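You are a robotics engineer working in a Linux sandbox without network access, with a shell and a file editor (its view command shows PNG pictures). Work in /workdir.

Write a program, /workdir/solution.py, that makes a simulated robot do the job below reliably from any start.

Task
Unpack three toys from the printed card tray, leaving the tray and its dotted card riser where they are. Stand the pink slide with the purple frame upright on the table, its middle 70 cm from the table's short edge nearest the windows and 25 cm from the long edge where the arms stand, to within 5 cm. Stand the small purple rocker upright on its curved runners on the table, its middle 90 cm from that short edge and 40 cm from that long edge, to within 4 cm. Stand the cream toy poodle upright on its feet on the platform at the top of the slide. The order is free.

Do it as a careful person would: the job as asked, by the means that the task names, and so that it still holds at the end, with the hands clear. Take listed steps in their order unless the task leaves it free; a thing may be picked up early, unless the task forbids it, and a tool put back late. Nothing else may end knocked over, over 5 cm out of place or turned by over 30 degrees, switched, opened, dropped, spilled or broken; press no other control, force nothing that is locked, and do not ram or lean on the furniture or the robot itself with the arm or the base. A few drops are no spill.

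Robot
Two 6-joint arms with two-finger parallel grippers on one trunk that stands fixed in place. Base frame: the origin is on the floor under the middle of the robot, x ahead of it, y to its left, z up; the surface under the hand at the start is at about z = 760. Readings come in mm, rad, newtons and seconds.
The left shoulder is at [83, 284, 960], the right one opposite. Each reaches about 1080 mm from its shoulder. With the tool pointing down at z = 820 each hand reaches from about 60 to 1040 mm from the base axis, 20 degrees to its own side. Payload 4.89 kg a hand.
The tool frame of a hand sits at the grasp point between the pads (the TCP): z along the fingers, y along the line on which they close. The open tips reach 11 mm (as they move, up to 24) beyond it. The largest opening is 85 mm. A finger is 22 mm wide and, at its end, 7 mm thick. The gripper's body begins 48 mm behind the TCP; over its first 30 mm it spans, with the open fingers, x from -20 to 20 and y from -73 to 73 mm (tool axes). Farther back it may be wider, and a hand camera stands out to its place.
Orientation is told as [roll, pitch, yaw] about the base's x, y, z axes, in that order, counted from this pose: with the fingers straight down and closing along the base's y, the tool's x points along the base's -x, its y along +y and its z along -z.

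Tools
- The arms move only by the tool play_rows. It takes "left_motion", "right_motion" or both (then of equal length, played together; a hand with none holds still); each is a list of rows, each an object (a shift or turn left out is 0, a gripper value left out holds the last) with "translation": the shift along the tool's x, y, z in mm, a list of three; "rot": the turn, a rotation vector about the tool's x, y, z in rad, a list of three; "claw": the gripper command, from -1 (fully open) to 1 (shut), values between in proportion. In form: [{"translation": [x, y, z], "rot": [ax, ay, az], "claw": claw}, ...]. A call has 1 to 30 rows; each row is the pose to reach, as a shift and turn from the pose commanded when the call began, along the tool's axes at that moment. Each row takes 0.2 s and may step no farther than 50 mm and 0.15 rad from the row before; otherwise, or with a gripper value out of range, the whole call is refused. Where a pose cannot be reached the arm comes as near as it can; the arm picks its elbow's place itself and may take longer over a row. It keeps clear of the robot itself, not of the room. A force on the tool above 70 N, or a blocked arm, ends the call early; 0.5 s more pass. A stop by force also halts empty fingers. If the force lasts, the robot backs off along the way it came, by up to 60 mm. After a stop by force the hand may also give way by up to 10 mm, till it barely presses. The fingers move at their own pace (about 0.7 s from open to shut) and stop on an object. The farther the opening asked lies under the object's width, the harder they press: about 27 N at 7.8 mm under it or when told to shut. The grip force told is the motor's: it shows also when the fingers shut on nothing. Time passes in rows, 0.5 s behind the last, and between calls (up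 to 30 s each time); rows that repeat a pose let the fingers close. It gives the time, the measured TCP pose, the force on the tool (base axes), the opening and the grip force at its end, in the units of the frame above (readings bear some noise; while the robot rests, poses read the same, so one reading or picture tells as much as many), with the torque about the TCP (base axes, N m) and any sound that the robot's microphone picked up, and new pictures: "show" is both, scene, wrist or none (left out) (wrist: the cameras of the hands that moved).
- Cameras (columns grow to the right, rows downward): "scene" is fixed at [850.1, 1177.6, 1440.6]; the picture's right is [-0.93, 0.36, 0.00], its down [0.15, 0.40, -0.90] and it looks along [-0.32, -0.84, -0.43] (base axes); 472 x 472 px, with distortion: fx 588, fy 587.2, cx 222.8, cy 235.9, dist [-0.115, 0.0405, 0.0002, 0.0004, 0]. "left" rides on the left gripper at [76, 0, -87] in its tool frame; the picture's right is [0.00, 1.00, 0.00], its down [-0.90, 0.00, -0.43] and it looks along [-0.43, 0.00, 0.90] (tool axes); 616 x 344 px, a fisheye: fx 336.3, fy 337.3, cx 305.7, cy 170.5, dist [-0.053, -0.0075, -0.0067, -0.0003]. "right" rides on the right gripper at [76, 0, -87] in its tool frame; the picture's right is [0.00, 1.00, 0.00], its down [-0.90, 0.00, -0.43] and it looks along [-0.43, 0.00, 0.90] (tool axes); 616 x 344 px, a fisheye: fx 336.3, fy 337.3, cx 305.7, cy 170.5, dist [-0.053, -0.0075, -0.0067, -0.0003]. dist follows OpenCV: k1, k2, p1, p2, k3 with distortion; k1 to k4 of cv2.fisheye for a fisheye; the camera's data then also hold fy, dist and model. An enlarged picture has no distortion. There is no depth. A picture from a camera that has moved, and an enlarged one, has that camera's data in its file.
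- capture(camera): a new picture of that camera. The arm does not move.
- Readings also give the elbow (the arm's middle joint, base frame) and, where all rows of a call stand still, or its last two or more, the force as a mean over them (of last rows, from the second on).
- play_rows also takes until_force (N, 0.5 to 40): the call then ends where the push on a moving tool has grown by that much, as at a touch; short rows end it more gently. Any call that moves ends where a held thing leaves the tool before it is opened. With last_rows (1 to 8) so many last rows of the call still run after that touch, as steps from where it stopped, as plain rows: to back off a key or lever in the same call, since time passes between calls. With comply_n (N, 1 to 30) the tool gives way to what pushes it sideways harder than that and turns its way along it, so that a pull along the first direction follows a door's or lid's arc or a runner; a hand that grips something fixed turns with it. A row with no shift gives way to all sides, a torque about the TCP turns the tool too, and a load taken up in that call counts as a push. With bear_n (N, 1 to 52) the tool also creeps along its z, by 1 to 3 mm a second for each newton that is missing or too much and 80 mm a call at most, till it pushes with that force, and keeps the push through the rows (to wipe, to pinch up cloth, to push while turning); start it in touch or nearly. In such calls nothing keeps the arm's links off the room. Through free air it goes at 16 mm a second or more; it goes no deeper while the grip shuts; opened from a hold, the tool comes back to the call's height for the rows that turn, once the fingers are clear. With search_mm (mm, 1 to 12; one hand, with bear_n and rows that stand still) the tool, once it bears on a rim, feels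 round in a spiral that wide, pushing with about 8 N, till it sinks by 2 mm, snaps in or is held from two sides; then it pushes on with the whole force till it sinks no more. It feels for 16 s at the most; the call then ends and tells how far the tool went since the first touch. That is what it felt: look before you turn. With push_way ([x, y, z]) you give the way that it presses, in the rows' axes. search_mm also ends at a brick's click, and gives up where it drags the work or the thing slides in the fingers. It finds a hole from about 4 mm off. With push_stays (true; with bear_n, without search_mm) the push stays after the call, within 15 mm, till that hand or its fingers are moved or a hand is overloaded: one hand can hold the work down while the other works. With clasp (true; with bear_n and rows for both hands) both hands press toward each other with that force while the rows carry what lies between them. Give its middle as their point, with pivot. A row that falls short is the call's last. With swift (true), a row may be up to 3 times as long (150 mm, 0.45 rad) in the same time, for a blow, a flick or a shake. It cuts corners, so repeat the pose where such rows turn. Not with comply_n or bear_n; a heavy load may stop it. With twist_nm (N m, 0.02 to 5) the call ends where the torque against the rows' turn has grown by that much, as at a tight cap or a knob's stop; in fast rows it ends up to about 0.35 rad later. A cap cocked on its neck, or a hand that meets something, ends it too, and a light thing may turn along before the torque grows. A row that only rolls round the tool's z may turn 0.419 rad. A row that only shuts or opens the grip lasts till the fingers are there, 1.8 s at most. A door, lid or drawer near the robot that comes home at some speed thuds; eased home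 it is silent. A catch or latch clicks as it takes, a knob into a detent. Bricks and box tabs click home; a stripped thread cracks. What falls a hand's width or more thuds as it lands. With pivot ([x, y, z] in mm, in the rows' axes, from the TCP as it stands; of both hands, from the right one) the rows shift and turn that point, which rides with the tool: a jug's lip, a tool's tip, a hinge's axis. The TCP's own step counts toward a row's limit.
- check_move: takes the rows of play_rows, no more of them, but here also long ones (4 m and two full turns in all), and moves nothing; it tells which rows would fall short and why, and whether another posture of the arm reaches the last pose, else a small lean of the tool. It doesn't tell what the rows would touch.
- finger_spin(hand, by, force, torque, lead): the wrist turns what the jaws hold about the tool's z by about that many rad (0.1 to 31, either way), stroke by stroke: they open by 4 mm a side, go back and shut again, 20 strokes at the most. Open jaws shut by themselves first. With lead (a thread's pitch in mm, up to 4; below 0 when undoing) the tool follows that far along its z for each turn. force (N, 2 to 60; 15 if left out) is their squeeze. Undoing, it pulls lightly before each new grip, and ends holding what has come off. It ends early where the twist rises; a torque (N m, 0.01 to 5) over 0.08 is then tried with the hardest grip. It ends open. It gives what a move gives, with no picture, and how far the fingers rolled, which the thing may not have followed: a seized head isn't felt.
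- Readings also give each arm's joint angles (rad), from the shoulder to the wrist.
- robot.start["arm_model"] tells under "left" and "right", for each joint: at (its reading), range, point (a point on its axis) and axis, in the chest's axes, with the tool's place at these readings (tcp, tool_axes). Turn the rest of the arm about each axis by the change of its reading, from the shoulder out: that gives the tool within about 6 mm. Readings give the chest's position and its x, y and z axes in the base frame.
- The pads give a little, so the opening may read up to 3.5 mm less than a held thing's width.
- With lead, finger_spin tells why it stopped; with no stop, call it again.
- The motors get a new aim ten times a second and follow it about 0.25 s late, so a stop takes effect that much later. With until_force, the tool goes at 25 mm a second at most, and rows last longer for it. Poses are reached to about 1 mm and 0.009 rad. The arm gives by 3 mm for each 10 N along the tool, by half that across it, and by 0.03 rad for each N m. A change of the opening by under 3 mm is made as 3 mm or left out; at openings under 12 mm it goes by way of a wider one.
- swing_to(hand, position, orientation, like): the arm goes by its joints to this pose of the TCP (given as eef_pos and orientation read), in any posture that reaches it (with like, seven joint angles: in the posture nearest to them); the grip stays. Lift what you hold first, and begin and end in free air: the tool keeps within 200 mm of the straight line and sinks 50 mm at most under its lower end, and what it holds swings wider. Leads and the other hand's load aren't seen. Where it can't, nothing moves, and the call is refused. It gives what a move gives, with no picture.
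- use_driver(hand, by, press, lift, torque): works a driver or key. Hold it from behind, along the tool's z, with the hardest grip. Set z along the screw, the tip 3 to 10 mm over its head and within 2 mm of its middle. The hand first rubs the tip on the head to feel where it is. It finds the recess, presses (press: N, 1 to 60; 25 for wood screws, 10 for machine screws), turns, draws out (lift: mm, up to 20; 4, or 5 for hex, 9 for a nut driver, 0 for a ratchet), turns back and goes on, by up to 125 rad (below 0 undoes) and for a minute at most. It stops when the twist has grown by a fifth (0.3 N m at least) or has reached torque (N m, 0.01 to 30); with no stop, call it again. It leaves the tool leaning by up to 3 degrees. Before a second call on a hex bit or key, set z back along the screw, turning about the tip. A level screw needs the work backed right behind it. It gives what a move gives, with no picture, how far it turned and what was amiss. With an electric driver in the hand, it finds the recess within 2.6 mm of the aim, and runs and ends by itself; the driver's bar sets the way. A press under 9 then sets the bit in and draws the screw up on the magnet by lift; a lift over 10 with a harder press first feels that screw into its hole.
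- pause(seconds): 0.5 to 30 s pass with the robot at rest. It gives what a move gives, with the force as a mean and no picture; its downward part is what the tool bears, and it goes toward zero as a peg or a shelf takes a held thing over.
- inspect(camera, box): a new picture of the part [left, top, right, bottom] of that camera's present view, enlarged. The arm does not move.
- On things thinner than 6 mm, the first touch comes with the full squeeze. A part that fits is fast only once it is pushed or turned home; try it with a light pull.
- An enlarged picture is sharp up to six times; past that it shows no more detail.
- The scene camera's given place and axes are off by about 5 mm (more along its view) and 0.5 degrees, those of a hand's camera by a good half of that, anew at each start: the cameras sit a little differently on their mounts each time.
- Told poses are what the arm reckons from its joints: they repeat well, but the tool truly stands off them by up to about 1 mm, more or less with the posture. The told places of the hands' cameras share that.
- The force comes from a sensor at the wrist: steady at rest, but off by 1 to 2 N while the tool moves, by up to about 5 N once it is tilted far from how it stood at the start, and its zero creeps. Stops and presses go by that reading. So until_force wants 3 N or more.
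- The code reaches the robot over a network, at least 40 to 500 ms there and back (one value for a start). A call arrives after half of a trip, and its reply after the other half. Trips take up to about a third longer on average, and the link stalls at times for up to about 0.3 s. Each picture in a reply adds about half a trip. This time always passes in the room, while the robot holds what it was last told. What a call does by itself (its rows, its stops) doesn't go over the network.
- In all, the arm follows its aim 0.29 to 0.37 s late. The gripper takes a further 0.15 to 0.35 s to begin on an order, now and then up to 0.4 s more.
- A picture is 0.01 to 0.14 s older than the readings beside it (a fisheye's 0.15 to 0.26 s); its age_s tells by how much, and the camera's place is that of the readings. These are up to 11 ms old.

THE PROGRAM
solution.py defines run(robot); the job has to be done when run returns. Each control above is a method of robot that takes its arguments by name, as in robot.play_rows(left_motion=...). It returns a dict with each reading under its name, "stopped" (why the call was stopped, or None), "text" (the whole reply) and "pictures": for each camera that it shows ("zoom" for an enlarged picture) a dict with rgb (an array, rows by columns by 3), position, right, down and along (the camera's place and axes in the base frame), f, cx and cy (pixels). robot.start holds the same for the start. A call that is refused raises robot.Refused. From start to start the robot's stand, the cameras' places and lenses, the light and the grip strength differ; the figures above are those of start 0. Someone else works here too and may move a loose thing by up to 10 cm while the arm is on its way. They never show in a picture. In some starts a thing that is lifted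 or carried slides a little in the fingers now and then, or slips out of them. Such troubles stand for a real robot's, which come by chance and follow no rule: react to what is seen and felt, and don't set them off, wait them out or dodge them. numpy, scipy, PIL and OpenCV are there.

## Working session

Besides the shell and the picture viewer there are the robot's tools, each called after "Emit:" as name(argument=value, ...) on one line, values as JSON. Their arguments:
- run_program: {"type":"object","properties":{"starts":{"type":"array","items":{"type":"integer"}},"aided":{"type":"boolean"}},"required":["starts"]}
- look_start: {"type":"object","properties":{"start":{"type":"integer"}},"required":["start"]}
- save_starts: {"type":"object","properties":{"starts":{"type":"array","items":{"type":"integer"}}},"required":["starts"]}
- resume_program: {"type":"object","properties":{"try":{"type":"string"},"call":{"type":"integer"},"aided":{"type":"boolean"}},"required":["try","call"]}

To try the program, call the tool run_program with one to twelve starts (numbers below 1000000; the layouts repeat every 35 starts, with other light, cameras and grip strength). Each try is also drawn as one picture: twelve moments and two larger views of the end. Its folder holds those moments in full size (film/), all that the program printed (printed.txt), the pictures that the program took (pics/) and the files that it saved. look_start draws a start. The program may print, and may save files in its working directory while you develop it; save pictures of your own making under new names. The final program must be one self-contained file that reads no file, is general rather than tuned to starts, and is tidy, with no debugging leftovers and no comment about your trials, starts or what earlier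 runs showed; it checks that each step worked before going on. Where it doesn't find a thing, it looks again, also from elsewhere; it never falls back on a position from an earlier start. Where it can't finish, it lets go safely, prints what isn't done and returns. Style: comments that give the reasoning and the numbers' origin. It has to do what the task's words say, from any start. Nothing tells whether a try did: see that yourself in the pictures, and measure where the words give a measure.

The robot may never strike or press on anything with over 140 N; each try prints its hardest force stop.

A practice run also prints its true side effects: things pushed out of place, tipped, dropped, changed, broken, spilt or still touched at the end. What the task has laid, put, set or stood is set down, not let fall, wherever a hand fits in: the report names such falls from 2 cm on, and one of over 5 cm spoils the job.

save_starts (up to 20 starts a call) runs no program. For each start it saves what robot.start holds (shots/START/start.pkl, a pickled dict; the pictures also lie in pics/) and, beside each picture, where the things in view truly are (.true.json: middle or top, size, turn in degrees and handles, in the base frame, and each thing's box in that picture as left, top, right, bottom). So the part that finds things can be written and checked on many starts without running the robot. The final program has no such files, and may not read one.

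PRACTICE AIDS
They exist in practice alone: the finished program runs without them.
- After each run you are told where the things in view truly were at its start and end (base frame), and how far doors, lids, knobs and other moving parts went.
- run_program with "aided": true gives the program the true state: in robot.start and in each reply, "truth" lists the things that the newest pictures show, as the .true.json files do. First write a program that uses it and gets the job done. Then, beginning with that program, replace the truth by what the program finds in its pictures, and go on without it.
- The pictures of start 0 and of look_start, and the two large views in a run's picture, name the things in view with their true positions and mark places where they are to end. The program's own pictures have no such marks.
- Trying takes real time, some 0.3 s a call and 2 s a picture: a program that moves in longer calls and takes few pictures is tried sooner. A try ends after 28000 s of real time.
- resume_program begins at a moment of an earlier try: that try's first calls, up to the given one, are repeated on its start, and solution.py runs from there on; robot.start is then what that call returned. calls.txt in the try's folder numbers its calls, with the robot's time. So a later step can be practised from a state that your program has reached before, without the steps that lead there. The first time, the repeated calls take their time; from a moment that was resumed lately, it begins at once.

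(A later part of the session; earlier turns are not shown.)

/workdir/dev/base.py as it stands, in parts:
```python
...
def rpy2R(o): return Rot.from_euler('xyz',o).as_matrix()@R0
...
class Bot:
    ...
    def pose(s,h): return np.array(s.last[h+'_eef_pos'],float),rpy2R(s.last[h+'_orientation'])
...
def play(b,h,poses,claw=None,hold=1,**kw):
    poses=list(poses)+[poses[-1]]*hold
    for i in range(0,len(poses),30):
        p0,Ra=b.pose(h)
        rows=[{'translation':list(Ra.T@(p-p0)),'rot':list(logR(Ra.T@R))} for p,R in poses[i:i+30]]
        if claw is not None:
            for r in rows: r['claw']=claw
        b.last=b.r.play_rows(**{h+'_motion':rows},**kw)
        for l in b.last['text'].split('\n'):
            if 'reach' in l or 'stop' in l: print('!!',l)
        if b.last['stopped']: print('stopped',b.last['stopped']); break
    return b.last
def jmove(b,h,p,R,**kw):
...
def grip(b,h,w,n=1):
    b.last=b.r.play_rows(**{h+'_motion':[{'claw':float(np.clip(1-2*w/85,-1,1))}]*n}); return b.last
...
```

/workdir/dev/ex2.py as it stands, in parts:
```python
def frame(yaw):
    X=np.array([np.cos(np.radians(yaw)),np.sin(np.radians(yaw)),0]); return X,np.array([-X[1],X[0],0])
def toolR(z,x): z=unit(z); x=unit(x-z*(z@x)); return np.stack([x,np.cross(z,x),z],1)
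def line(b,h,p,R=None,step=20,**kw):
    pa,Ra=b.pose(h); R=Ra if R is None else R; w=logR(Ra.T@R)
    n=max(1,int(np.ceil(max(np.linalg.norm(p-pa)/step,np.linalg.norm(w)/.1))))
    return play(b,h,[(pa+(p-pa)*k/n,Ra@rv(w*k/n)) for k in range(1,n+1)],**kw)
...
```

View /tmp/m1.png

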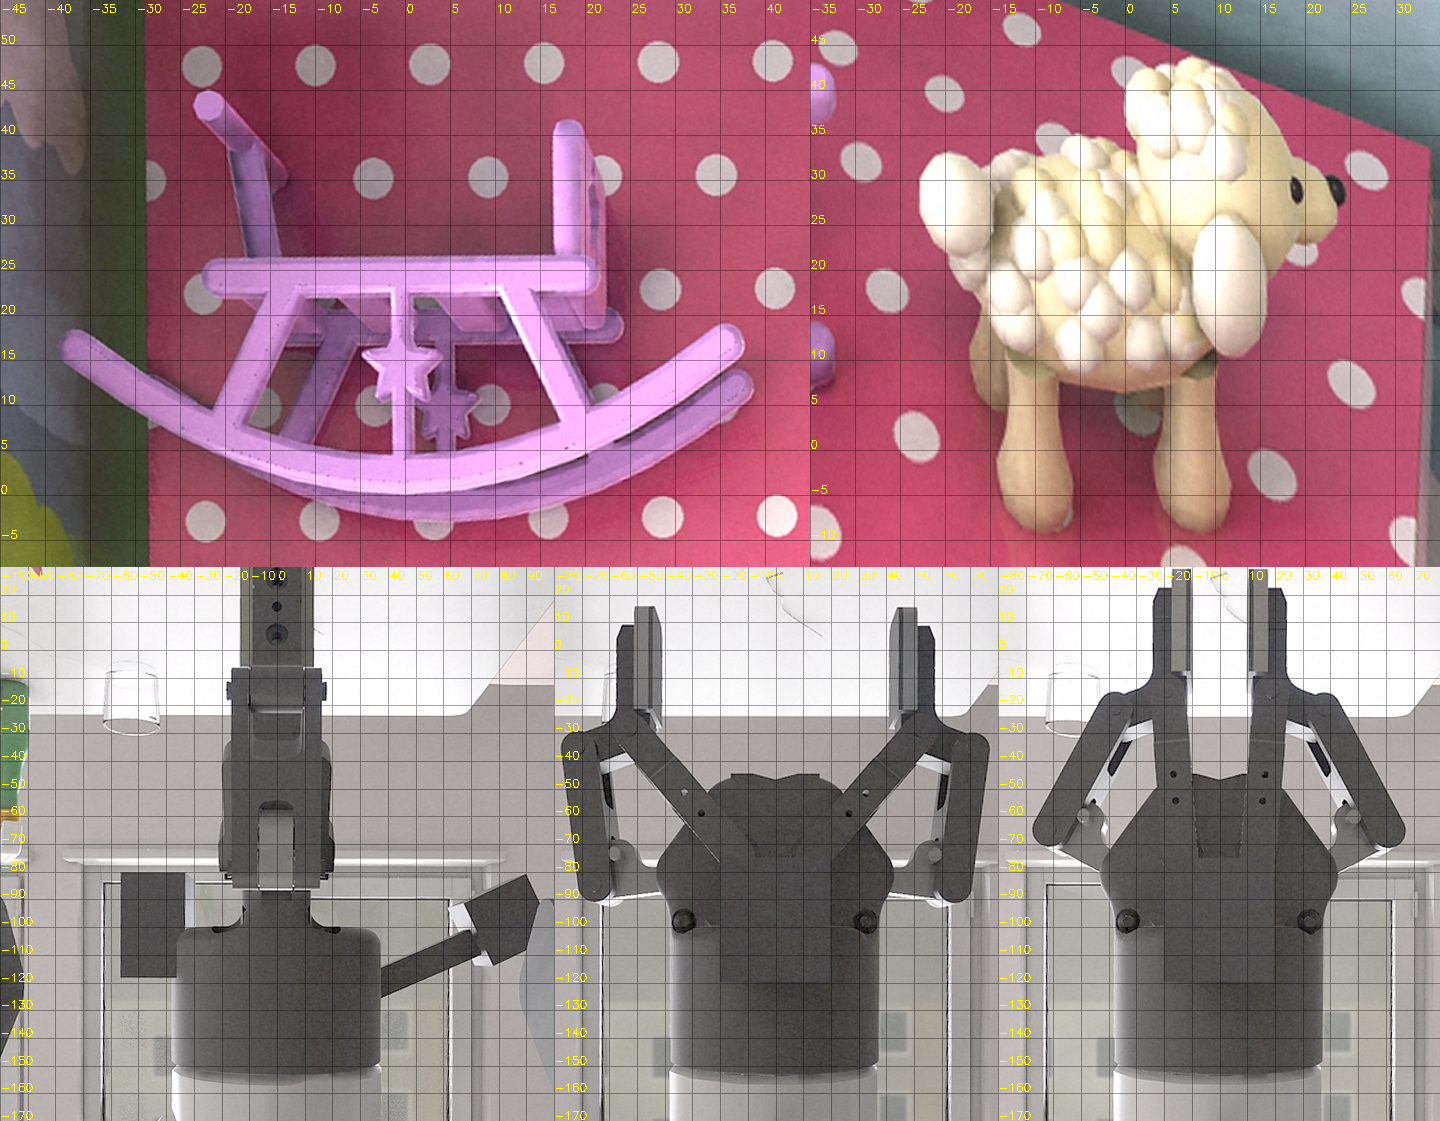

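```bash
cd /workdir
sed -n '1,/^def run/p' dev/ex2.py | head -n -1 >> dev/base.py
cat > dev/ex3.py <<'E'
up=np.array([0,0,1.])
def run(robot):
    b=Bot(robot); h='right'; T={}
    def truth(tag,name,cam='right'):
        r=robot.capture(camera=cam)
        for t in r['truth']: T[t['name']]=t
        t=[t for t in r['truth'] if t['name']==name]
        r=b.last
        print(f"{tag:7s}{r['clock']:6.1f}",(t[0]['centre'],t[0]['yaw'],t[0]['tilt'],t[0]['foot_top_z']) if t else None,'tcp',r[h+'_eef_pos'],'w',r[h+'_width'],r[h+'_grip_force'],'Fz',r[h+'_wrist_force'][2])
    def near(y,ref): return ref+(y-ref+90)%180-90
    jmove(b,'left',[400,560,1100],rpy2R([0,0,0]))
    jmove(b,h,[420,80,1030],rpy2R([0,.2,0])); truth('start','toy slide')
    off=np.array(T['marble table centre']['top'])-[680,110,760]
    def lying(name,H):
        t=T[name]; X,Z=frame(near(t['yaw'],72)); return np.array(t['centre'])-H/2*Z,np.stack([X,-up,Z],1)
    def standing(name,H,ref):
        t=T[name]; X,Z=frame(near(t['yaw'],ref)); return np.array(t['centre'])-H/2*up,np.stack([X,Z,up],1)
    def transfer(name,get,pg,Rg,w,goal):
        for k in range(3):
            O,Ro=get(); P,R=O+Ro@pg,Ro@Rg
            jmove(b,h,P-R[:,2]*70+up*40,R,claw=1-2*w/85); truth('above',name)
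            line(b,h,P-R[:,2]*60); truth('pre',name)
            if np.linalg.norm(get()[0]-O)<3: break
        line(b,h,P,step=10,until_force=8); truth('at',name)
        grip(b,h,0); truth('shut',name)
        line(b,h,P+up*100); truth('lift',name)
        On,Rn=goal()
        P,R=On+Rn@pg,Rn@Rg
        jmove(b,h,P+up*80,R); truth('over',name)
        b.last=robot.pause(seconds=5); truth('wait',name)
        line(b,h,P+up*10); truth('low',name); line(b,h,P-up*6,step=2,until_force=4); truth('down',name)
        grip(b,h,w); truth('open',name); line(b,h,P-R[:,2]*60); truth('away',name); line(b,h,P-R[:,2]*60+up*130)
    th=np.radians(30); Rg=toolR(np.array([0,np.cos(th),-np.sin(th)]),up)
    X,Z=frame(72); Rn=np.stack([X,Z,up],1)
    transfer('toy slide',lambda:lying('toy slide',138),np.array([64,-36,76.]),Rg,80,lambda:(off+[500,-200,760],Rn))
    th=np.radians(35); Rg=toolR(np.array([0,np.cos(th),-np.sin(th)]),up)
    X,Z=frame(30); Rn=np.stack([X,Z,up],1)
    transfer('toy rocker',lambda:lying('toy rocker',45),np.array([18,-4,38.])-24*Rg[:,2],Rg,22,lambda:(off+[650,0,760],Rn))
    def plat():
        t=T['slide platform']; X,Z=frame(near(t['yaw'],72)); return np.array(t['top']),np.stack([X,Z,up],1)
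    Rg=toolR(-up,np.array([0,1.,0]))
    transfer('toy poodle',lambda:standing('toy poodle',38,100),np.array([0,0,17+21.]),Rg,62,plat)
E
cat dev/base.py dev/ex3.py > solution.py
```

```text
(no output)
```

Emit:
run_program(starts=[0,1,2], aided=true)

```text
start 0: the program ran to its end; ended at 101 s after 72 calls; force stops 0; side effects: toy slide was let fall 4 cm into its place; picture: runs/005_start0/film.png
truly, at the start (base frame, mm): toy rocker middle [260.0, 120.0, 809.0], turned 72.0 degrees; marble table centre top [680.0, 110.0, 760.0], turned 90.0 degrees; toy slide middle [388.0, 148.0, 794.0], turned 72.0 degrees; marble table window end top [600.0, -430.0, 760.0], turned 90.0 degrees; toy poodle middle [278.0, 186.0, 811.0], turned -80.0 degrees; slide platform top [390.0, 211.0, 794.0], turned 72.0 degrees; cut plastic tie middle [429.0, 374.0, 765.0], turned 90.0 degrees; cut plastic tie middle [418.0, 347.0, 765.0], turned 90.0 degrees; cut plastic tie middle [423.0, 409.0, 765.0], turned 90.0 degrees; tray side flap middle [450.0, 500.0, 792.0], turned to 41.0 degrees (shut 0.0, open 85.0); cut plastic tie middle [443.0, 440.0, 765.0], turned 90.0 degrees; tray front tab middle [573.0, 452.0, 774.0], turned to 38.0 degrees (shut 0.0, open 85.0); tray front flap middle [513.0, 219.0, 771.0], turned to 14.0 degrees (shut 0.0, open 85.0); cut plastic tie middle [349.0, 420.0, 765.0], turned 90.0 degrees; printed card tray middle [377.0, 253.0, 808.0], turned 72.0 degrees; tray corner tab middle [314.0, 524.0, 817.0], turned to 30.0 degrees (shut 0.0, open 85.0)
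truly, at the end (base frame, mm): toy rocker middle [253.0, 126.0, 809.0], turned 54.0 degrees; marble table centre top [680.0, 110.0, 760.0], turned 90.0 degrees; toy slide middle [449.0, -139.0, 791.0], turned 76.0 degrees; marble table window end top [600.0, -430.0, 760.0], turned 90.0 degrees; toy poodle middle [280.0, 177.0, 811.0], turned -79.0 degrees; slide platform top [446.0, -76.0, 791.0], turned 76.0 degrees; tray corner tab middle [314.0, 524.0, 817.0], turned to 30.0 degrees (shut 0.0, open 85.0); tray side flap middle [450.0, 501.0, 792.0], turned to 41.1 degrees (shut 0.0, open 85.0); cut plastic tie middle [443.0, 440.0, 765.0], turned 90.0 degrees; cut plastic tie middle [423.0, 409.0, 765.0], turned 90.0 degrees; cut plastic tie middle [349.0, 420.0, 765.0], turned 90.0 degrees; dotted card riser middle [256.0, 153.0, 777.0], turned 72.0 degrees; tray front tab middle [573.0, 452.0, 774.0], turned to 38.0 degrees (shut 0.0, open 85.0); cut plastic tie middle [429.0, 375.0, 765.0], turned 90.0 degrees; tray front flap middle [513.0, 219.0, 771.0], turned to 14.0 degrees (shut 0.0, open 85.0); cut plastic tie middle [511.0, 371.0, 765.0], turned 90.0 degrees
truly, parts that move: tray side flap turns from 0 (shut) to 85 (open) degrees: 41 at the start, 41 to 41.1 on the way, 41.1 at the end; tray front tab turns from 0 (shut) to 85 (open) degrees: 38 at the start, 38 to 38 on the way, 38 at the end; tray front flap turns from 0 (shut) to 85 (open) degrees: 14 at the start, 14 to 14 on the way, 14 at the end; tray corner tab turns from 0 (shut) to 85 (open) degrees: 30 at the start, 30 to 30 on the way, 30 at the end; blue dress doll left hair lock turns from 0 (shut) to 80 (open) degrees: 0 at the start, 0 to 0 on the way, 0 at the end; blue dress doll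 left arm turns from 0 (shut) to 170 (open) degrees: -18.9 at the start, -18.9 to -18.9 on the way, -18.9 at the end; blue dress doll left hair lock end turns from 0 (shut) to 130 (open) degrees: -0 at the start, -0 to -0 on the way, -0 at the end; blue dress doll head turns from 0 (shut) to 50 (open) degrees: 0.9 at the start, 0.9 to 0.9 on the way, 0.9 at the end
0 ([260.0, 120.0, 809.0], 72.0, 89, [791.0, 828.0]) tcp [677.0, -10.8, 821.7] w 0.0 22.3 Fz 3.1
down     62.9 ([260.0, 120.0, 809.0], 72.0, 89, [791.0, 828.0]) tcp [677.6, -11.7, 805.4] w 0.0 22.1 Fz 3.1
open     64.7 ([260.0, 120.0, 809.0], 72.0, 89, [791.0, 828.0]) tcp [677.6, -11.7, 805.4] w 22.0 0.1 Fz 3.2
away     66.8 ([260.0, 120.0, 809.0], 72.0, 89, [791.0, 828.0]) tcp [701.9, -54.8, 846.1] w 22.0 0.0 Fz 3.0
above    73.5 ([278.0, 186.0, 811.0], -80.0, 0, [792.0, 830.0]) tcp [277.6, 185.6, 939.7] w 62.0 0.1 Fz 0.0
pre      75.6 ([278.0, 186.0, 811.0], -80.0, 0, [792.0, 830.0]) tcp [277.8, 185.7, 889.9] w 62.0 0.0 Fz 0.2
!! stopped in row 6 (right hand): the force on the tool changed by as much as was asked; the commanded pose now lies on the row's line, as far along as the tool got
stopped stopped in row 6 (right hand): the force on the tool changed by as much as was asked; the commanded pose now lies on the row's line, as far along as the tool got
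at       78.9 ([278.0, 186.0, 810.0], -80.0, 0, [792.0, 829.0]) tcp [278.2, 185.8, 843.8] w 62.0 0.7 Fz 1.3
shut     80.7 ([280.0, 177.0, 810.0], -79.0, 1, [791.0, 830.0]) tcp [278.5, 186.2, 845.4] w 16.0 26.2 Fz 3.8
!! stopped in row 3 (right hand): the held thing left the tool; the commanded pose is now the measured one
stopped stopped in row 3 (right hand): the held thing left the tool; the commanded pose is now the measured one
lift     82.1 ([280.0, 177.0, 811.0], -79.0, 0, [792.0, 830.0]) tcp [278.4, 185.9, 884.0] w 0.0 18.0 Fz -0.3
over     85.0 ([280.0, 177.0, 811.0], -79.0, 0, [792.0, 830.0]) tcp [445.8, -76.6, 908.8] w 0.0 18.6 Fz 0.3
wait     90.9 ([280.0, 177.0, 811.0], -79.0, 0, [792.0, 830.0]) tcp [445.7, -76.4, 908.8] w 0.0 18.0 Fz 0.3
low      92.9 ([280.0, 177.0, 811.0], -79.0, 0, [792.0, 830.0]) tcp [445.9, -76.1, 846.6] w 0.0 16.8 Fz 20.7
!! stopped in row 3 (right hand): the force on the tool changed by as much as was asked; the commanded pose now lies on the row's line, as far along as the tool got
stopped stopped in row 3 (right hand): the force on the tool changed by as much as was asked; the commanded pose now lies on the row's line, as far along as the tool got
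down     94.4 ([280.0, 177.0, 811.0], -79.0, 0, [792.0, 830.0]) tcp [446.0, -76.1, 846.7] w 0.0 17.6 Fz 1.0
open     96.7 ([280.0, 177.0, 811.0], -79.0, 0, [792.0, 830.0]) tcp [445.8, -76.1, 846.7] w 62.0 0.0 Fz 0.4
away     98.5 ([280.0, 177.0, 811.0], -79.0, 0, [792.0, 830.0]) tcp [446.0, -75.7, 888.8] w 62.0 0.0 Fz 0.1

start 1: the program ran to its end; ended at 119 s after 72 calls; force stops 0; side effects: none; picture: runs/005_start1/film.png
truly, at the start (base frame, mm): toy rocker middle [260.0, 70.0, 809.0], turned 72.0 degrees; marble table centre top [680.0, 60.0, 760.0], turned 90.0 degrees; toy slide middle [388.0, 98.0, 794.0], turned 72.0 degrees; marble table window end top [600.0, -480.0, 760.0], turned 90.0 degrees; toy poodle middle [278.0, 136.0, 811.0], turned -80.0 degrees; slide platform top [390.0, 161.0, 794.0], turned 72.0 degrees; tray front tab middle [573.0, 402.0, 774.0], turned to 38.0 degrees (shut 0.0, open 85.0); cut plastic tie middle [511.0, 321.0, 765.0], turned 90.0 degrees; tray side flap middle [450.0, 450.0, 792.0], turned to 41.0 degrees (shut 0.0, open 85.0); cut plastic tie middle [443.0, 390.0, 765.0], turned 90.0 degrees; cut plastic tie middle [429.0, 324.0, 765.0], turned 90.0 degrees; cut plastic tie middle [423.0, 359.0, 765.0], turned 90.0 degrees; big doll head middle [746.0, 322.0, 775.0], turned to -0.0 degrees (shut 0.0, open 50.0); cut plastic tie middle [418.0, 297.0, 765.0], turned 90.0 degrees; tray front flap middle [513.0, 169.0, 771.0], turned to 14.0 degrees (shut 0.0, open 85.0); cut plastic tie middle [349.0, 370.0, 765.0], turned 90.0 degrees
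truly, at the end (base frame, mm): toy rocker middle [649.0, -46.0, 783.0], turned 30.0 degrees; marble table centre top [680.0, 60.0, 760.0], turned 90.0 degrees; toy slide middle [465.0, -147.0, 791.0], turned 80.0 degrees; marble table window end top [600.0, -480.0, 760.0], turned 90.0 degrees; toy poodle middle [458.0, -84.0, 842.0], turned -100.0 degrees; slide platform top [458.0, -85.0, 791.0], turned 80.0 degrees; tray corner tab middle [314.0, 474.0, 817.0], turned to 30.0 degrees (shut 0.0, open 85.0); tray side flap middle [450.0, 451.0, 792.0], turned to 41.1 degrees (shut 0.0, open 85.0); tray front flap middle [513.0, 169.0, 771.0], turned to 14.1 degrees (shut 0.0, open 85.0); dotted card riser middle [256.0, 103.0, 777.0], turned 72.0 degrees; cut plastic tie middle [443.0, 390.0, 765.0], turned 90.0 degrees; cut plastic tie middle [350.0, 370.0, 765.0], turned 90.0 degrees; cut plastic tie middle [423.0, 359.0, 765.0], turned 90.0 degrees; printed card tray middle [377.0, 203.0, 808.0], turned 72.0 degrees; tray front tab middle [573.0, 402.0, 774.0], turned to 38.0 degrees (shut 0.0, open 85.0); cut plastic tie middle [429.0, 325.0, 765.0], turned 90.0 degrees
truly, parts that move: tray front tab turns from 0 (shut) to 85 (open) degrees: 38 at the start, 38 to 38 on the way, 38 at the end; tray side flap turns from 0 (shut) to 85 (open) degrees: 41 at the start, 41 to 41.1 on the way, 41.1 at the end; big doll head turns from 0 (shut) to 50 (open) degrees: -0 at the start, -0 to -0 on the way, -0 at the end; tray front flap turns from 0 (shut) to 85 (open) degrees: 14 at the start, 14 to 14.1 on the way, 14.1 at the end; tray corner tab turns from 0 (shut) to 85 (open) degrees: 30 at the start, 30 to 30 on the way, 30 at the end; blue dress doll left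 arm turns from 0 (shut) to 170 (open) degrees: -18.9 at the start, -18.9 to -18.9 on the way, -18.9 at the end; blue dress doll left leg turns from 0 (shut) to 90 (open) degrees: 37 at the start, 37 to 37 on the way, 37 at the end; blue dress doll left hair lock end turns from 0 (shut) to 130 (open) degrees: -0 at the start, -0 to -0 on the way, -0 at the end
0.0, -47.0, 862.0], 30.0, 6, [837.0, 887.0]) tcp [678.5, -60.6, 891.7] w 2.9 19.7 Fz -0.2
wait     70.3 ([650.0, -47.0, 862.0], 30.0, 6, [837.0, 886.0]) tcp [678.4, -60.4, 891.7] w 2.9 19.0 Fz 0.0
low      72.8 ([648.0, -48.0, 792.0], 30.0, 6, [767.0, 816.0]) tcp [677.0, -61.6, 821.6] w 2.9 19.8 Fz 0.1
!! stopped in row 6 (right hand): the force on the tool changed by as much as was asked; the commanded pose now lies on the row's line, as far along as the tool got
stopped stopped in row 6 (right hand): the force on the tool changed by as much as was asked; the commanded pose now lies on the row's line, as far along as the tool got
down     75.3 ([648.0, -48.0, 784.0], 30.0, 6, [760.0, 809.0]) tcp [677.0, -61.2, 814.2] w 3.1 19.1 Fz 1.2
open     77.4 ([649.0, -46.0, 783.0], 30.0, 4, [757.0, 808.0]) tcp [677.1, -61.2, 814.2] w 22.1 0.0 Fz -0.1
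away     79.6 ([649.0, -46.0, 783.0], 30.0, 4, [758.0, 808.0]) tcp [702.3, -104.6, 846.4] w 22.1 0.0 Fz 0.0
above    86.8 ([278.0, 136.0, 811.0], -80.0, 0, [792.0, 830.0]) tcp [277.8, 135.5, 939.6] w 61.9 0.1 Fz 0.2
pre      89.0 ([278.0, 136.0, 811.0], -80.0, 0, [792.0, 830.0]) tcp [277.8, 135.8, 890.4] w 61.9 0.2 Fz 0.5
at       93.1 ([278.0, 136.0, 811.0], -80.0, 0, [792.0, 830.0]) tcp [277.5, 136.0, 829.3] w 61.9 0.0 Fz 0.6
shut     95.7 ([278.0, 137.0, 811.0], -80.0, 0, [792.0, 830.0]) tcp [277.5, 136.1, 829.4] w 46.0 23.7 Fz 0.5
lift     98.6 ([279.0, 136.0, 912.0], -80.0, 0, [893.0, 930.0]) tcp [278.3, 135.7, 930.4] w 46.0 23.8 Fz -0.1
over    101.6 ([460.0, -84.0, 890.0], -100.0, 0, [871.0, 908.0]) tcp [459.2, -83.9, 908.1] w 46.0 23.8 Fz 0.0
wait    107.9 ([460.0, -83.0, 889.0], -100.0, 0, [871.0, 908.0]) tcp [459.0, -83.7, 908.0] w 46.0 23.8 Fz 0.1
low     110.3 ([459.0, -85.0, 842.0], -100.0, 0, [823.0, 861.0]) tcp [459.0, -84.8, 844.6] w 45.5 22.9 Fz 15.0
!! stopped in row 2 (right hand): the force on the tool changed by as much as was asked; the commanded pose now lies on the row's line, as far along as the tool got
stopped stopped in row 2 (right hand): the force on the tool changed by as much as was asked; the commanded pose now lies on the row's line, as far along as the tool got
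down    112.1 ([459.0, -85.0, 842.0], -100.0, 0, [823.0, 861.0]) tcp [459.0, -84.8, 844.7] w 45.5 23.0 Fz 1.6
open    114.1 ([458.0, -84.0, 842.0], -100.0, 0, [823.0, 861.0]) tcp [458.3, -84.5, 844.7] w 62.4 0.2 Fz 0.2
away    116.3 ([458.0, -84.0, 842.0], -100.0, 0, [823.0, 861.0]) tcp [458.1, -84.6, 888.5] w 62.4 0.0 Fz -0.3

start 2: the program ran to its end; ended at 101 s after 72 calls; force stops 0; side effects: none; picture: runs/005_start2/film.png
truly, at the start (base frame, mm): toy rocker middle [310.0, 70.0, 809.0], turned 72.0 degrees; marble table centre top [730.0, 60.0, 760.0], turned 90.0 degrees; toy slide middle [438.0, 98.0, 794.0], turned 72.0 degrees; marble table window end top [650.0, -480.0, 760.0], turned 90.0 degrees; toy poodle middle [328.0, 136.0, 811.0], turned -80.0 degrees; slide platform top [440.0, 161.0, 794.0], turned 72.0 degrees; blue dress doll left leg middle [747.0, -442.0, 784.0], turned to 37.0 degrees (shut 0.0, open 90.0); blue dress doll left arm middle [709.0, -434.0, 769.0], turned to -18.9 degrees (shut 0.0, open 170.0); blue dress doll left hair lock end middle [713.0, -430.0, 763.0], turned to -0.0 degrees (shut 0.0, open 130.0); blue dress doll head middle [673.0, -450.0, 774.0], turned to 0.9 degrees (shut 0.0, open 50.0); blue dress doll left hair lock middle [693.0, -436.0, 762.0], turned to 0.0 degrees (shut 0.0, open 80.0); blue dress doll middle [710.0, -450.0, 773.0], turned 90.0 degrees; blue dress doll right leg middle [746.0, -458.0, 785.0], turned to 39.0 degrees (shut 0.0, open 90.0); blue dress doll right arm middle [709.0, -466.0, 769.0], turned to -18.7 degrees (shut 0.0, open 170.0); blue dress doll right hair lock middle [693.0, -470.0, 762.0], turned to -0.0 degrees (shut 0.0, open 80.0); blue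 dress doll right hair lock end middle [715.0, -484.0, 763.0], turned to 0.0 degrees (shut 0.0, open 130.0)
truly, at the end (base frame, mm): toy rocker middle [747.0, -102.0, 777.0], turned 70.0 degrees; marble table centre top [730.0, 60.0, 760.0], turned 90.0 degrees; toy slide middle [515.0, -144.0, 802.0], turned 73.0 degrees; marble table window end top [650.0, -480.0, 760.0], turned 90.0 degrees; toy poodle middle [523.0, -85.0, 858.0], turned -107.0 degrees; slide platform top [517.0, -81.0, 808.0], turned 73.0 degrees; tray corner tab middle [364.0, 474.0, 817.0], turned to 30.0 degrees (shut 0.0, open 85.0); tray side flap middle [500.0, 450.0, 792.0], turned to 41.1 degrees (shut 0.0, open 85.0); tray front flap middle [563.0, 169.0, 771.0], turned to 14.0 degrees (shut 0.0, open 85.0); dotted card riser middle [306.0, 103.0, 777.0], turned 72.0 degrees; cut plastic tie middle [399.0, 370.0, 765.0], turned 90.0 degrees; cut plastic tie middle [493.0, 390.0, 765.0], turned 90.0 degrees; cut plastic tie middle [473.0, 359.0, 765.0], turned 90.0 degrees; printed card tray middle [427.0, 203.0, 808.0], turned 72.0 degrees; cut plastic tie middle [479.0, 324.0, 765.0], turned 90.0 degrees; tray front tab middle [623.0, 402.0, 774.0], turned to 38.0 degrees (shut 0.0, open 85.0)
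truly, parts that move: blue dress doll left leg turns from 0 (shut) to 90 (open) degrees: 37 at the start, 37 to 37 on the way, 37 at the end; blue dress doll left arm turns from 0 (shut) to 170 (open) degrees: -18.9 at the start, -18.9 to -18.9 on the way, -18.9 at the end; blue dress doll left hair lock end turns from 0 (shut) to 130 (open) degrees: -0 at the start, -0 to -0 on the way, -0 at the end; blue dress doll head turns from 0 (shut) to 50 (open) degrees: 0.9 at the start, 0.9 to 0.9 on the way, 0.9 at the end; blue dress doll left hair lock turns from 0 (shut) to 80 (open) degrees: 0 at the start, 0 to 0 on the way, 0 at the end; blue dress doll right leg turns from 0 (shut) to 90 (open) degrees: 39 at the start, 39 to 39 on the way, 39 at the end; blue dress doll right arm turns from 0 (shut) to 170 (open) degrees: -18.7 at the start, -18.7 to -18.7 on the way, -18.7 at the end; blue dress doll right hair lock turns from 0 (shut) to 80 (open) degrees: -0 at the start, -0 to -0 on the way, -0 at the end
 71.0, 909.0], 73.0, 89, [891.0, 927.0]) tcp [287.6, 96.6, 932.9] w 3.2 17.6 Fz -0.2
over     54.7 ([699.0, -49.0, 859.0], 30.0, 2, [835.0, 882.0]) tcp [727.2, -61.6, 892.8] w 2.7 18.1 Fz 0.0
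wait     60.3 ([700.0, -49.0, 858.0], 30.0, 2, [835.0, 882.0]) tcp [727.3, -61.6, 892.7] w 2.7 17.8 Fz 0.2
!! stopped in row 5 (right hand): the held thing left the tool; the commanded pose is now the measured one
stopped stopped in row 5 (right hand): the held thing left the tool; the commanded pose is now the measured one
low      61.8 ([747.0, -102.0, 777.0], 70.0, 89, [759.0, 796.0]) tcp [727.4, -60.4, 821.5] w 0.0 15.8 Fz -0.2
down     64.4 ([747.0, -102.0, 777.0], 70.0, 89, [759.0, 795.0]) tcp [727.2, -61.4, 806.1] w 0.0 16.5 Fz 0.4
open     65.8 ([747.0, -102.0, 777.0], 70.0, 89, [759.0, 795.0]) tcp [727.2, -61.4, 806.1] w 21.9 0.2 Fz 0.1
away     67.8 ([747.0, -102.0, 777.0], 70.0, 89, [759.0, 795.0]) tcp [752.4, -104.4, 845.6] w 21.9 0.0 Fz 0.0
above    73.9 ([328.0, 136.0, 811.0], -80.0, 0, [792.0, 830.0]) tcp [328.0, 135.9, 940.9] w 62.1 0.0 Fz 0.2
pre      75.6 ([328.0, 136.0, 811.0], -80.0, 0, [792.0, 830.0]) tcp [327.9, 136.1, 890.2] w 62.1 0.0 Fz -0.3
at       79.0 ([328.0, 136.0, 811.0], -80.0, 0, [792.0, 830.0]) tcp [327.2, 135.8, 830.0] w 62.1 0.1 Fz 0.4
shut     81.0 ([328.0, 137.0, 811.0], -80.0, 0, [792.0, 830.0]) tcp [327.2, 135.8, 830.0] w 46.1 21.7 Fz 0.4
lift     83.3 ([329.0, 137.0, 911.0], -80.0, 0, [892.0, 930.0]) tcp [328.1, 136.0, 930.0] w 46.1 21.7 Fz -0.6
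over     85.7 ([519.0, -79.0, 907.0], -107.0, 0, [888.0, 926.0]) tcp [518.6, -79.4, 926.2] w 46.1 22.0 Fz -0.2
wait     91.3 ([519.0, -79.0, 907.0], -107.0, 0, [888.0, 926.0]) tcp [518.5, -79.2, 926.2] w 46.1 21.6 Fz -0.4
low      93.8 ([521.0, -79.0, 859.0], -106.0, 6, [838.0, 879.0]) tcp [518.9, -79.1, 864.4] w 45.6 19.8 Fz 19.1
!! stopped in row 3 (right hand): the force on the tool changed by as much as was asked; the commanded pose now lies on the row's line, as far along as the tool got
stopped stopped in row 3 (right hand): the force on the tool changed by as much as was asked; the commanded pose now lies on the row's line, as far along as the tool got
down     95.1 ([521.0, -80.0, 859.0], -106.0, 7, [838.0, 880.0]) tcp [519.2, -79.3, 864.6] w 45.6 19.5 Fz 3.1
open     96.5 ([523.0, -85.0, 858.0], -107.0, 11, [836.0, 880.0]) tcp [518.3, -80.2, 864.4] w 62.4 0.1 Fz -0.3
away     98.1 ([523.0, -85.0, 858.0], -107.0, 11, [836.0, 880.0]) tcp [516.6, -79.4, 905.7] w 62.4 0.1 Fz -0.8
```

```bash
cd /workdir
for s in 0 1 2; do grep -v -E '^(stopped)' runs/005_start$s/printed.txt | head -16 | cut -c1-135; echo; done; grep -v -E '^(stopped)' runs/005_start0/printed.txt | sed -n 15,22p | cut -c1-150
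```

```text
start     4.6 ([388.0, 148.0, 794.0], 72.0, 90, [762.0, 826.0]) tcp [419.8, 79.6, 1030.5] w 85.2 0.0 Fz 0.3
above     7.3 ([388.0, 148.0, 794.0], 72.0, 90, [762.0, 826.0]) tcp [368.4, 222.1, 930.3] w 80.0 0.1 Fz -0.5
pre       9.2 ([388.0, 148.0, 794.0], 72.0, 90, [762.0, 826.0]) tcp [372.6, 221.0, 882.3] w 80.0 0.1 Fz -0.7
!! stopped in row 8 (right hand): the force on the tool changed by as much as was asked; the commanded pose now lies on the row's line,
at       12.8 ([389.0, 148.0, 793.0], 72.0, 90, [760.0, 827.0]) tcp [399.2, 210.9, 835.3] w 80.4 1.0 Fz 1.2
shut     15.3 ([391.0, 148.0, 793.0], 72.0, 90, [758.0, 828.0]) tcp [398.5, 212.4, 840.1] w 58.8 26.6 Fz 11.7
lift     17.6 ([394.0, 145.0, 877.0], 72.0, 90, [842.0, 912.0]) tcp [401.8, 209.7, 924.9] w 58.8 26.3 Fz -1.7
!! stopped in row 13 (right hand): the held thing left the tool; the commanded pose is now the measured one
over     21.0 ([449.0, -139.0, 791.0], 76.0, 90, [760.0, 823.0]) tcp [529.7, -81.0, 878.5] w 3.6 1.8 Fz 2.4
wait     26.9 ([449.0, -139.0, 791.0], 76.0, 90, [760.0, 823.0]) tcp [530.0, -81.4, 878.3] w 0.0 21.7 Fz 2.2
low      29.0 ([449.0, -139.0, 791.0], 76.0, 90, [760.0, 823.0]) tcp [554.1, -150.6, 846.4] w 0.0 21.5 Fz 2.3
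down     32.1 ([449.0, -139.0, 791.0], 76.0, 90, [760.0, 823.0]) tcp [554.1, -149.4, 830.0] w 0.0 21.6 Fz 2.9
open     34.1 ([449.0, -139.0, 791.0], 76.0, 90, [760.0, 823.0]) tcp [554.1, -149.4, 830.0] w 80.4 0.1 Fz 2.9
away     36.2 ([449.0, -139.0, 791.0], 76.0, 90, [760.0, 823.0]) tcp [603.4, -166.8, 865.7] w 80.4 0.1 Fz 2.4
!! right hand out of reach, approached as far as the arm can: row 12 (row 12: the arm would meet the other arm; short by 9.0 mm and 0.0
above    42.1 ([260.0, 120.0, 809.0], 72.0, 89, [791.0, 828.0]) tcp [285.2, 139.2, 925.7] w 22.4 0.0 Fz -0.9

start     5.2 ([388.0, 98.0, 794.0], 72.0, 90, [762.0, 826.0]) tcp [419.9, 79.5, 1029.4] w 85.3 0.0 Fz 0.2
above     8.2 ([388.0, 98.0, 794.0], 72.0, 90, [762.0, 826.0]) tcp [367.5, 172.1, 931.4] w 80.3 0.0 Fz 0.3
pre      10.4 ([388.0, 98.0, 794.0], 72.0, 90, [762.0, 826.0]) tcp [373.1, 170.6, 881.7] w 80.1 0.0 Fz 0.5
!! stopped in row 7 (right hand): the force on the tool changed by as much as was asked; the commanded pose now lies on the row's line,
at       14.4 ([389.0, 98.0, 793.0], 72.0, 90, [760.0, 827.0]) tcp [399.1, 161.3, 835.1] w 80.9 1.5 Fz 3.1
shut     17.1 ([391.0, 99.0, 793.0], 72.0, 90, [759.0, 827.0]) tcp [398.9, 162.9, 839.7] w 58.8 23.5 Fz 10.7
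lift     19.7 ([390.0, 96.0, 878.0], 72.0, 87, [841.0, 914.0]) tcp [401.8, 159.3, 925.5] w 58.8 22.6 Fz -0.7
!! stopped in row 11 (right hand): the held thing left the tool; the commanded pose is now the measured one
over     23.4 ([465.0, -147.0, 791.0], 80.0, 90, [760.0, 823.0]) tcp [524.7, -90.4, 868.7] w 6.5 0.0 Fz 0.5
wait     29.7 ([465.0, -147.0, 791.0], 80.0, 90, [760.0, 823.0]) tcp [524.7, -90.4, 868.8] w 0.0 17.6 Fz 0.6
low      32.5 ([465.0, -147.0, 791.0], 80.0, 90, [760.0, 823.0]) tcp [554.1, -200.5, 846.2] w 0.0 18.4 Fz 1.0
down     36.0 ([465.0, -147.0, 791.0], 80.0, 90, [760.0, 823.0]) tcp [554.1, -200.6, 829.8] w 0.0 17.7 Fz 1.5
open     38.4 ([465.0, -147.0, 791.0], 80.0, 90, [760.0, 823.0]) tcp [554.1, -200.6, 830.0] w 80.9 0.1 Fz 1.2
away     40.9 ([465.0, -147.0, 791.0], 80.0, 90, [760.0, 823.0]) tcp [603.8, -215.8, 866.1] w 80.9 0.0 Fz 0.8
above    47.6 ([260.0, 70.0, 809.0], 72.0, 89, [791.0, 828.0]) tcp [199.0, 108.6, 930.6] w 22.4 0.2 Fz 0.2
pre      49.9 ([260.0, 70.0, 809.0], 72.0, 89, [791.0, 828.0]) tcp [205.0, 106.3, 881.8] w 22.4 0.0 Fz 0.8

start     6.0 ([438.0, 98.0, 794.0], 72.0, 90, [762.0, 826.0]) tcp [418.8, 79.5, 1029.7] w 85.2 0.0 Fz -0.7
above     8.5 ([438.0, 98.0, 794.0], 72.0, 90, [762.0, 826.0]) tcp [418.5, 171.8, 931.1] w 80.4 0.0 Fz 0.0
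pre      10.1 ([438.0, 98.0, 794.0], 72.0, 90, [762.0, 826.0]) tcp [422.4, 170.1, 881.6] w 80.1 0.1 Fz 0.0
!! stopped in row 7 (right hand): the force on the tool changed by as much as was asked; the commanded pose now lies on the row's line,
at       13.5 ([438.0, 98.0, 794.0], 72.0, 90, [761.0, 826.0]) tcp [448.8, 162.4, 835.6] w 80.8 0.5 Fz 2.9
shut     15.9 ([441.0, 99.0, 793.0], 72.0, 90, [759.0, 827.0]) tcp [448.7, 163.8, 839.5] w 58.8 21.4 Fz 11.0
lift     18.0 ([442.0, 95.0, 879.0], 72.0, 90, [845.0, 914.0]) tcp [450.5, 158.6, 925.7] w 58.8 21.9 Fz -0.9
!! stopped in row 11 (right hand): the held thing left the tool; the commanded pose is now the measured one
over     21.1 ([516.0, -143.0, 802.0], 73.0, 80, [754.0, 850.0]) tcp [579.3, -100.2, 871.7] w 6.5 1.0 Fz -1.0
wait     26.7 ([516.0, -143.0, 802.0], 73.0, 80, [754.0, 850.0]) tcp [579.4, -100.3, 871.5] w 0.0 15.3 Fz -0.9
low      29.0 ([516.0, -143.0, 802.0], 73.0, 80, [754.0, 850.0]) tcp [604.0, -199.8, 846.3] w 0.0 14.8 Fz -0.5
down     31.8 ([516.0, -143.0, 802.0], 73.0, 80, [754.0, 850.0]) tcp [604.3, -200.6, 829.7] w 0.0 15.4 Fz -0.5
open     33.8 ([516.0, -143.0, 802.0], 73.0, 80, [754.0, 850.0]) tcp [604.3, -200.6, 829.7] w 80.4 0.1 Fz -0.3
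away     35.6 ([516.0, -143.0, 802.0], 73.0, 80, [754.0, 850.0]) tcp [653.2, -216.2, 866.0] w 80.4 0.1 Fz -0.6
above    41.6 ([310.0, 70.0, 809.0], 72.0, 89, [791.0, 828.0]) tcp [249.5, 107.5, 930.3] w 22.4 0.2 Fz 0.2
pre      43.2 ([310.0, 70.0, 809.0], 72.0, 89, [791.0, 828.0]) tcp [254.8, 106.9, 881.9] w 22.4 0.0 Fz 0.7

!! right hand out of reach, approached as far as the arm can: row 12 (row 12: the arm would meet the other arm; short by 9.0 mm and 0.017 rad)
above    42.1 ([260.0, 120.0, 809.0], 72.0, 89, [791.0, 828.0]) tcp [285.2, 139.2, 925.7] w 22.4 0.0 Fz -0.9
!! right hand out of reach, approached as far as the arm can: row 1 (row 1: the arm would meet the other arm; short by 19.0 mm and 0.0 rad)
pre      43.4 ([260.0, 120.0, 809.0], 72.0, 89, [791.0, 828.0]) tcp [285.6, 139.2, 925.7] w 22.4 0.0 Fz -0.7
!! right hand out of reach, approached as far as the arm can: row 1 (row 1: the arm would meet the other arm; short by 10.0 mm and 0.0 rad)
at       44.6 ([260.0, 120.0, 809.0], 72.0, 89, [791.0, 828.0]) tcp [285.6, 139.2, 925.7] w 22.4 0.2 Fz -1.0
shut     46.3 ([260.0, 120.0, 809.0], 72.0, 89, [791.0, 828.0]) tcp [285.6, 139.2, 925.7] w 0.0 22.4 Fz -1.0
!! right hand out of reach, approached as far as the arm can: row 1 (row 1: the arm would meet the other arm; short by 16.0 mm and 0.0 rad)
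```

```bash
cd /workdir
cat > dev/ex4.py <<'E'
up=np.array([0,0,1.])
def run(robot):
    b=Bot(robot); h='right'; T={}; log=[]
    def truth():
        r=robot.capture(camera='right')
        for t in r['truth']: T[t['name']]=t
        p,R=b.pose(h)
        c=R.T@(np.array(T['toy slide']['centre'])-p); q=R.T@(np.array(T['slide platform']['top'])-p)
        return c,q
    def near(y,ref): return ref+(y-ref+90)%180-90
    jmove(b,'left',[250,800,1150],rpy2R([0,0,1.2]))
    jmove(b,h,[420,80,1030],rpy2R([0,.2,0])); truth()
    off=np.array(T['marble table centre']['top'])-[680,110,760]
    def edge(Z,th,depth):
        th=np.radians(th); Rg=toolR(np.array([0,np.cos(th),-np.sin(th)]),up)
        return np.array([64,-27.5,Z])+(depth-20)*Rg[:,2],Rg,80
    def chute(X,Z,sl,th,depth):
        sl,th=np.radians([sl,th]); t=np.array([np.cos(sl),0,np.sin(sl)])
        Rg=toolR(np.array([0,np.cos(th),0])-np.sin(th)*t,t)
        return np.array([X,-23,Z])+(depth-24)*Rg[:,2],Rg,26
    V={'e58':edge(58,30,22),'chute':chute(2,77,37,10,30),'e118':edge(118,12,20),'e55':edge(56,15,20)}
    for name,(pg,Rg,w) in V.items():
        t=T['toy slide']; X,Z=frame(near(t['yaw'],72))
        if abs(t['tilt']-90)>3: print('not lying',t); break
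        O,Ro=np.array(t['centre'])-69*Z,np.stack([X,-up,Z],1)
        P,R=O+Ro@pg,Ro@Rg; s=name
        c0=Rg.T@(np.array([0,0,69])-pg); q0=Rg.T@(np.array([60.5,0,87])-pg)
        def note(tag):
            c,q=truth(); r=b.last
            print(f"  {name} {tag:5s} dc {np.round(c-c0).astype(int)} dq {np.round(q-q0).astype(int)} tilt {T['toy slide']['tilt']} w {r[h+'_width']} g {r[h+'_grip_force']} Fz {r[h+'_wrist_force'][2]}")
        jmove(b,h,P-R[:,2]*60+up*40,R,claw=1-2*w/85); line(b,h,P-R[:,2]*50)
        line(b,h,P,step=10,until_force=6); grip(b,h,0); note('shut')
        line(b,h,P+up*90); note('lift')
        X,Z=frame(72); On=off+[500,-170,760]; Rn=np.stack([X,Z,up],1); Rl=np.stack([X,-up,Z],1)
        jmove(b,h,On+Rn@pg+up*50,Rn@Rg); note('flip')
        b.last=robot.pause(seconds=10); note('wait')
        P,R=On+up*31.5+Rl@(pg-[0,0,60]),Rl@Rg
        jmove(b,h,P+up*50,R); note('back')
        line(b,h,P+up*15); line(b,h,P-up*10,step=3,until_force=4); grip(b,h,w); line(b,h,P-R[:,2]*50+up*60); truth()
    print('.'*1500)
E
sed -i "s/            if 'reach' in l or 'stop' in l: print('!!',l)/            if 'reach' in l: print('!!',l[:160])/; s/if b.last\['stopped'\]: print('stopped',b.last\['stopped'\]); break/if b.last['stopped']: print('stopped',b.last['stopped'][:75]); break/" dev/base.py
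cat dev/base.py dev/ex4.py > solution.py
```

```text
(no output)
```

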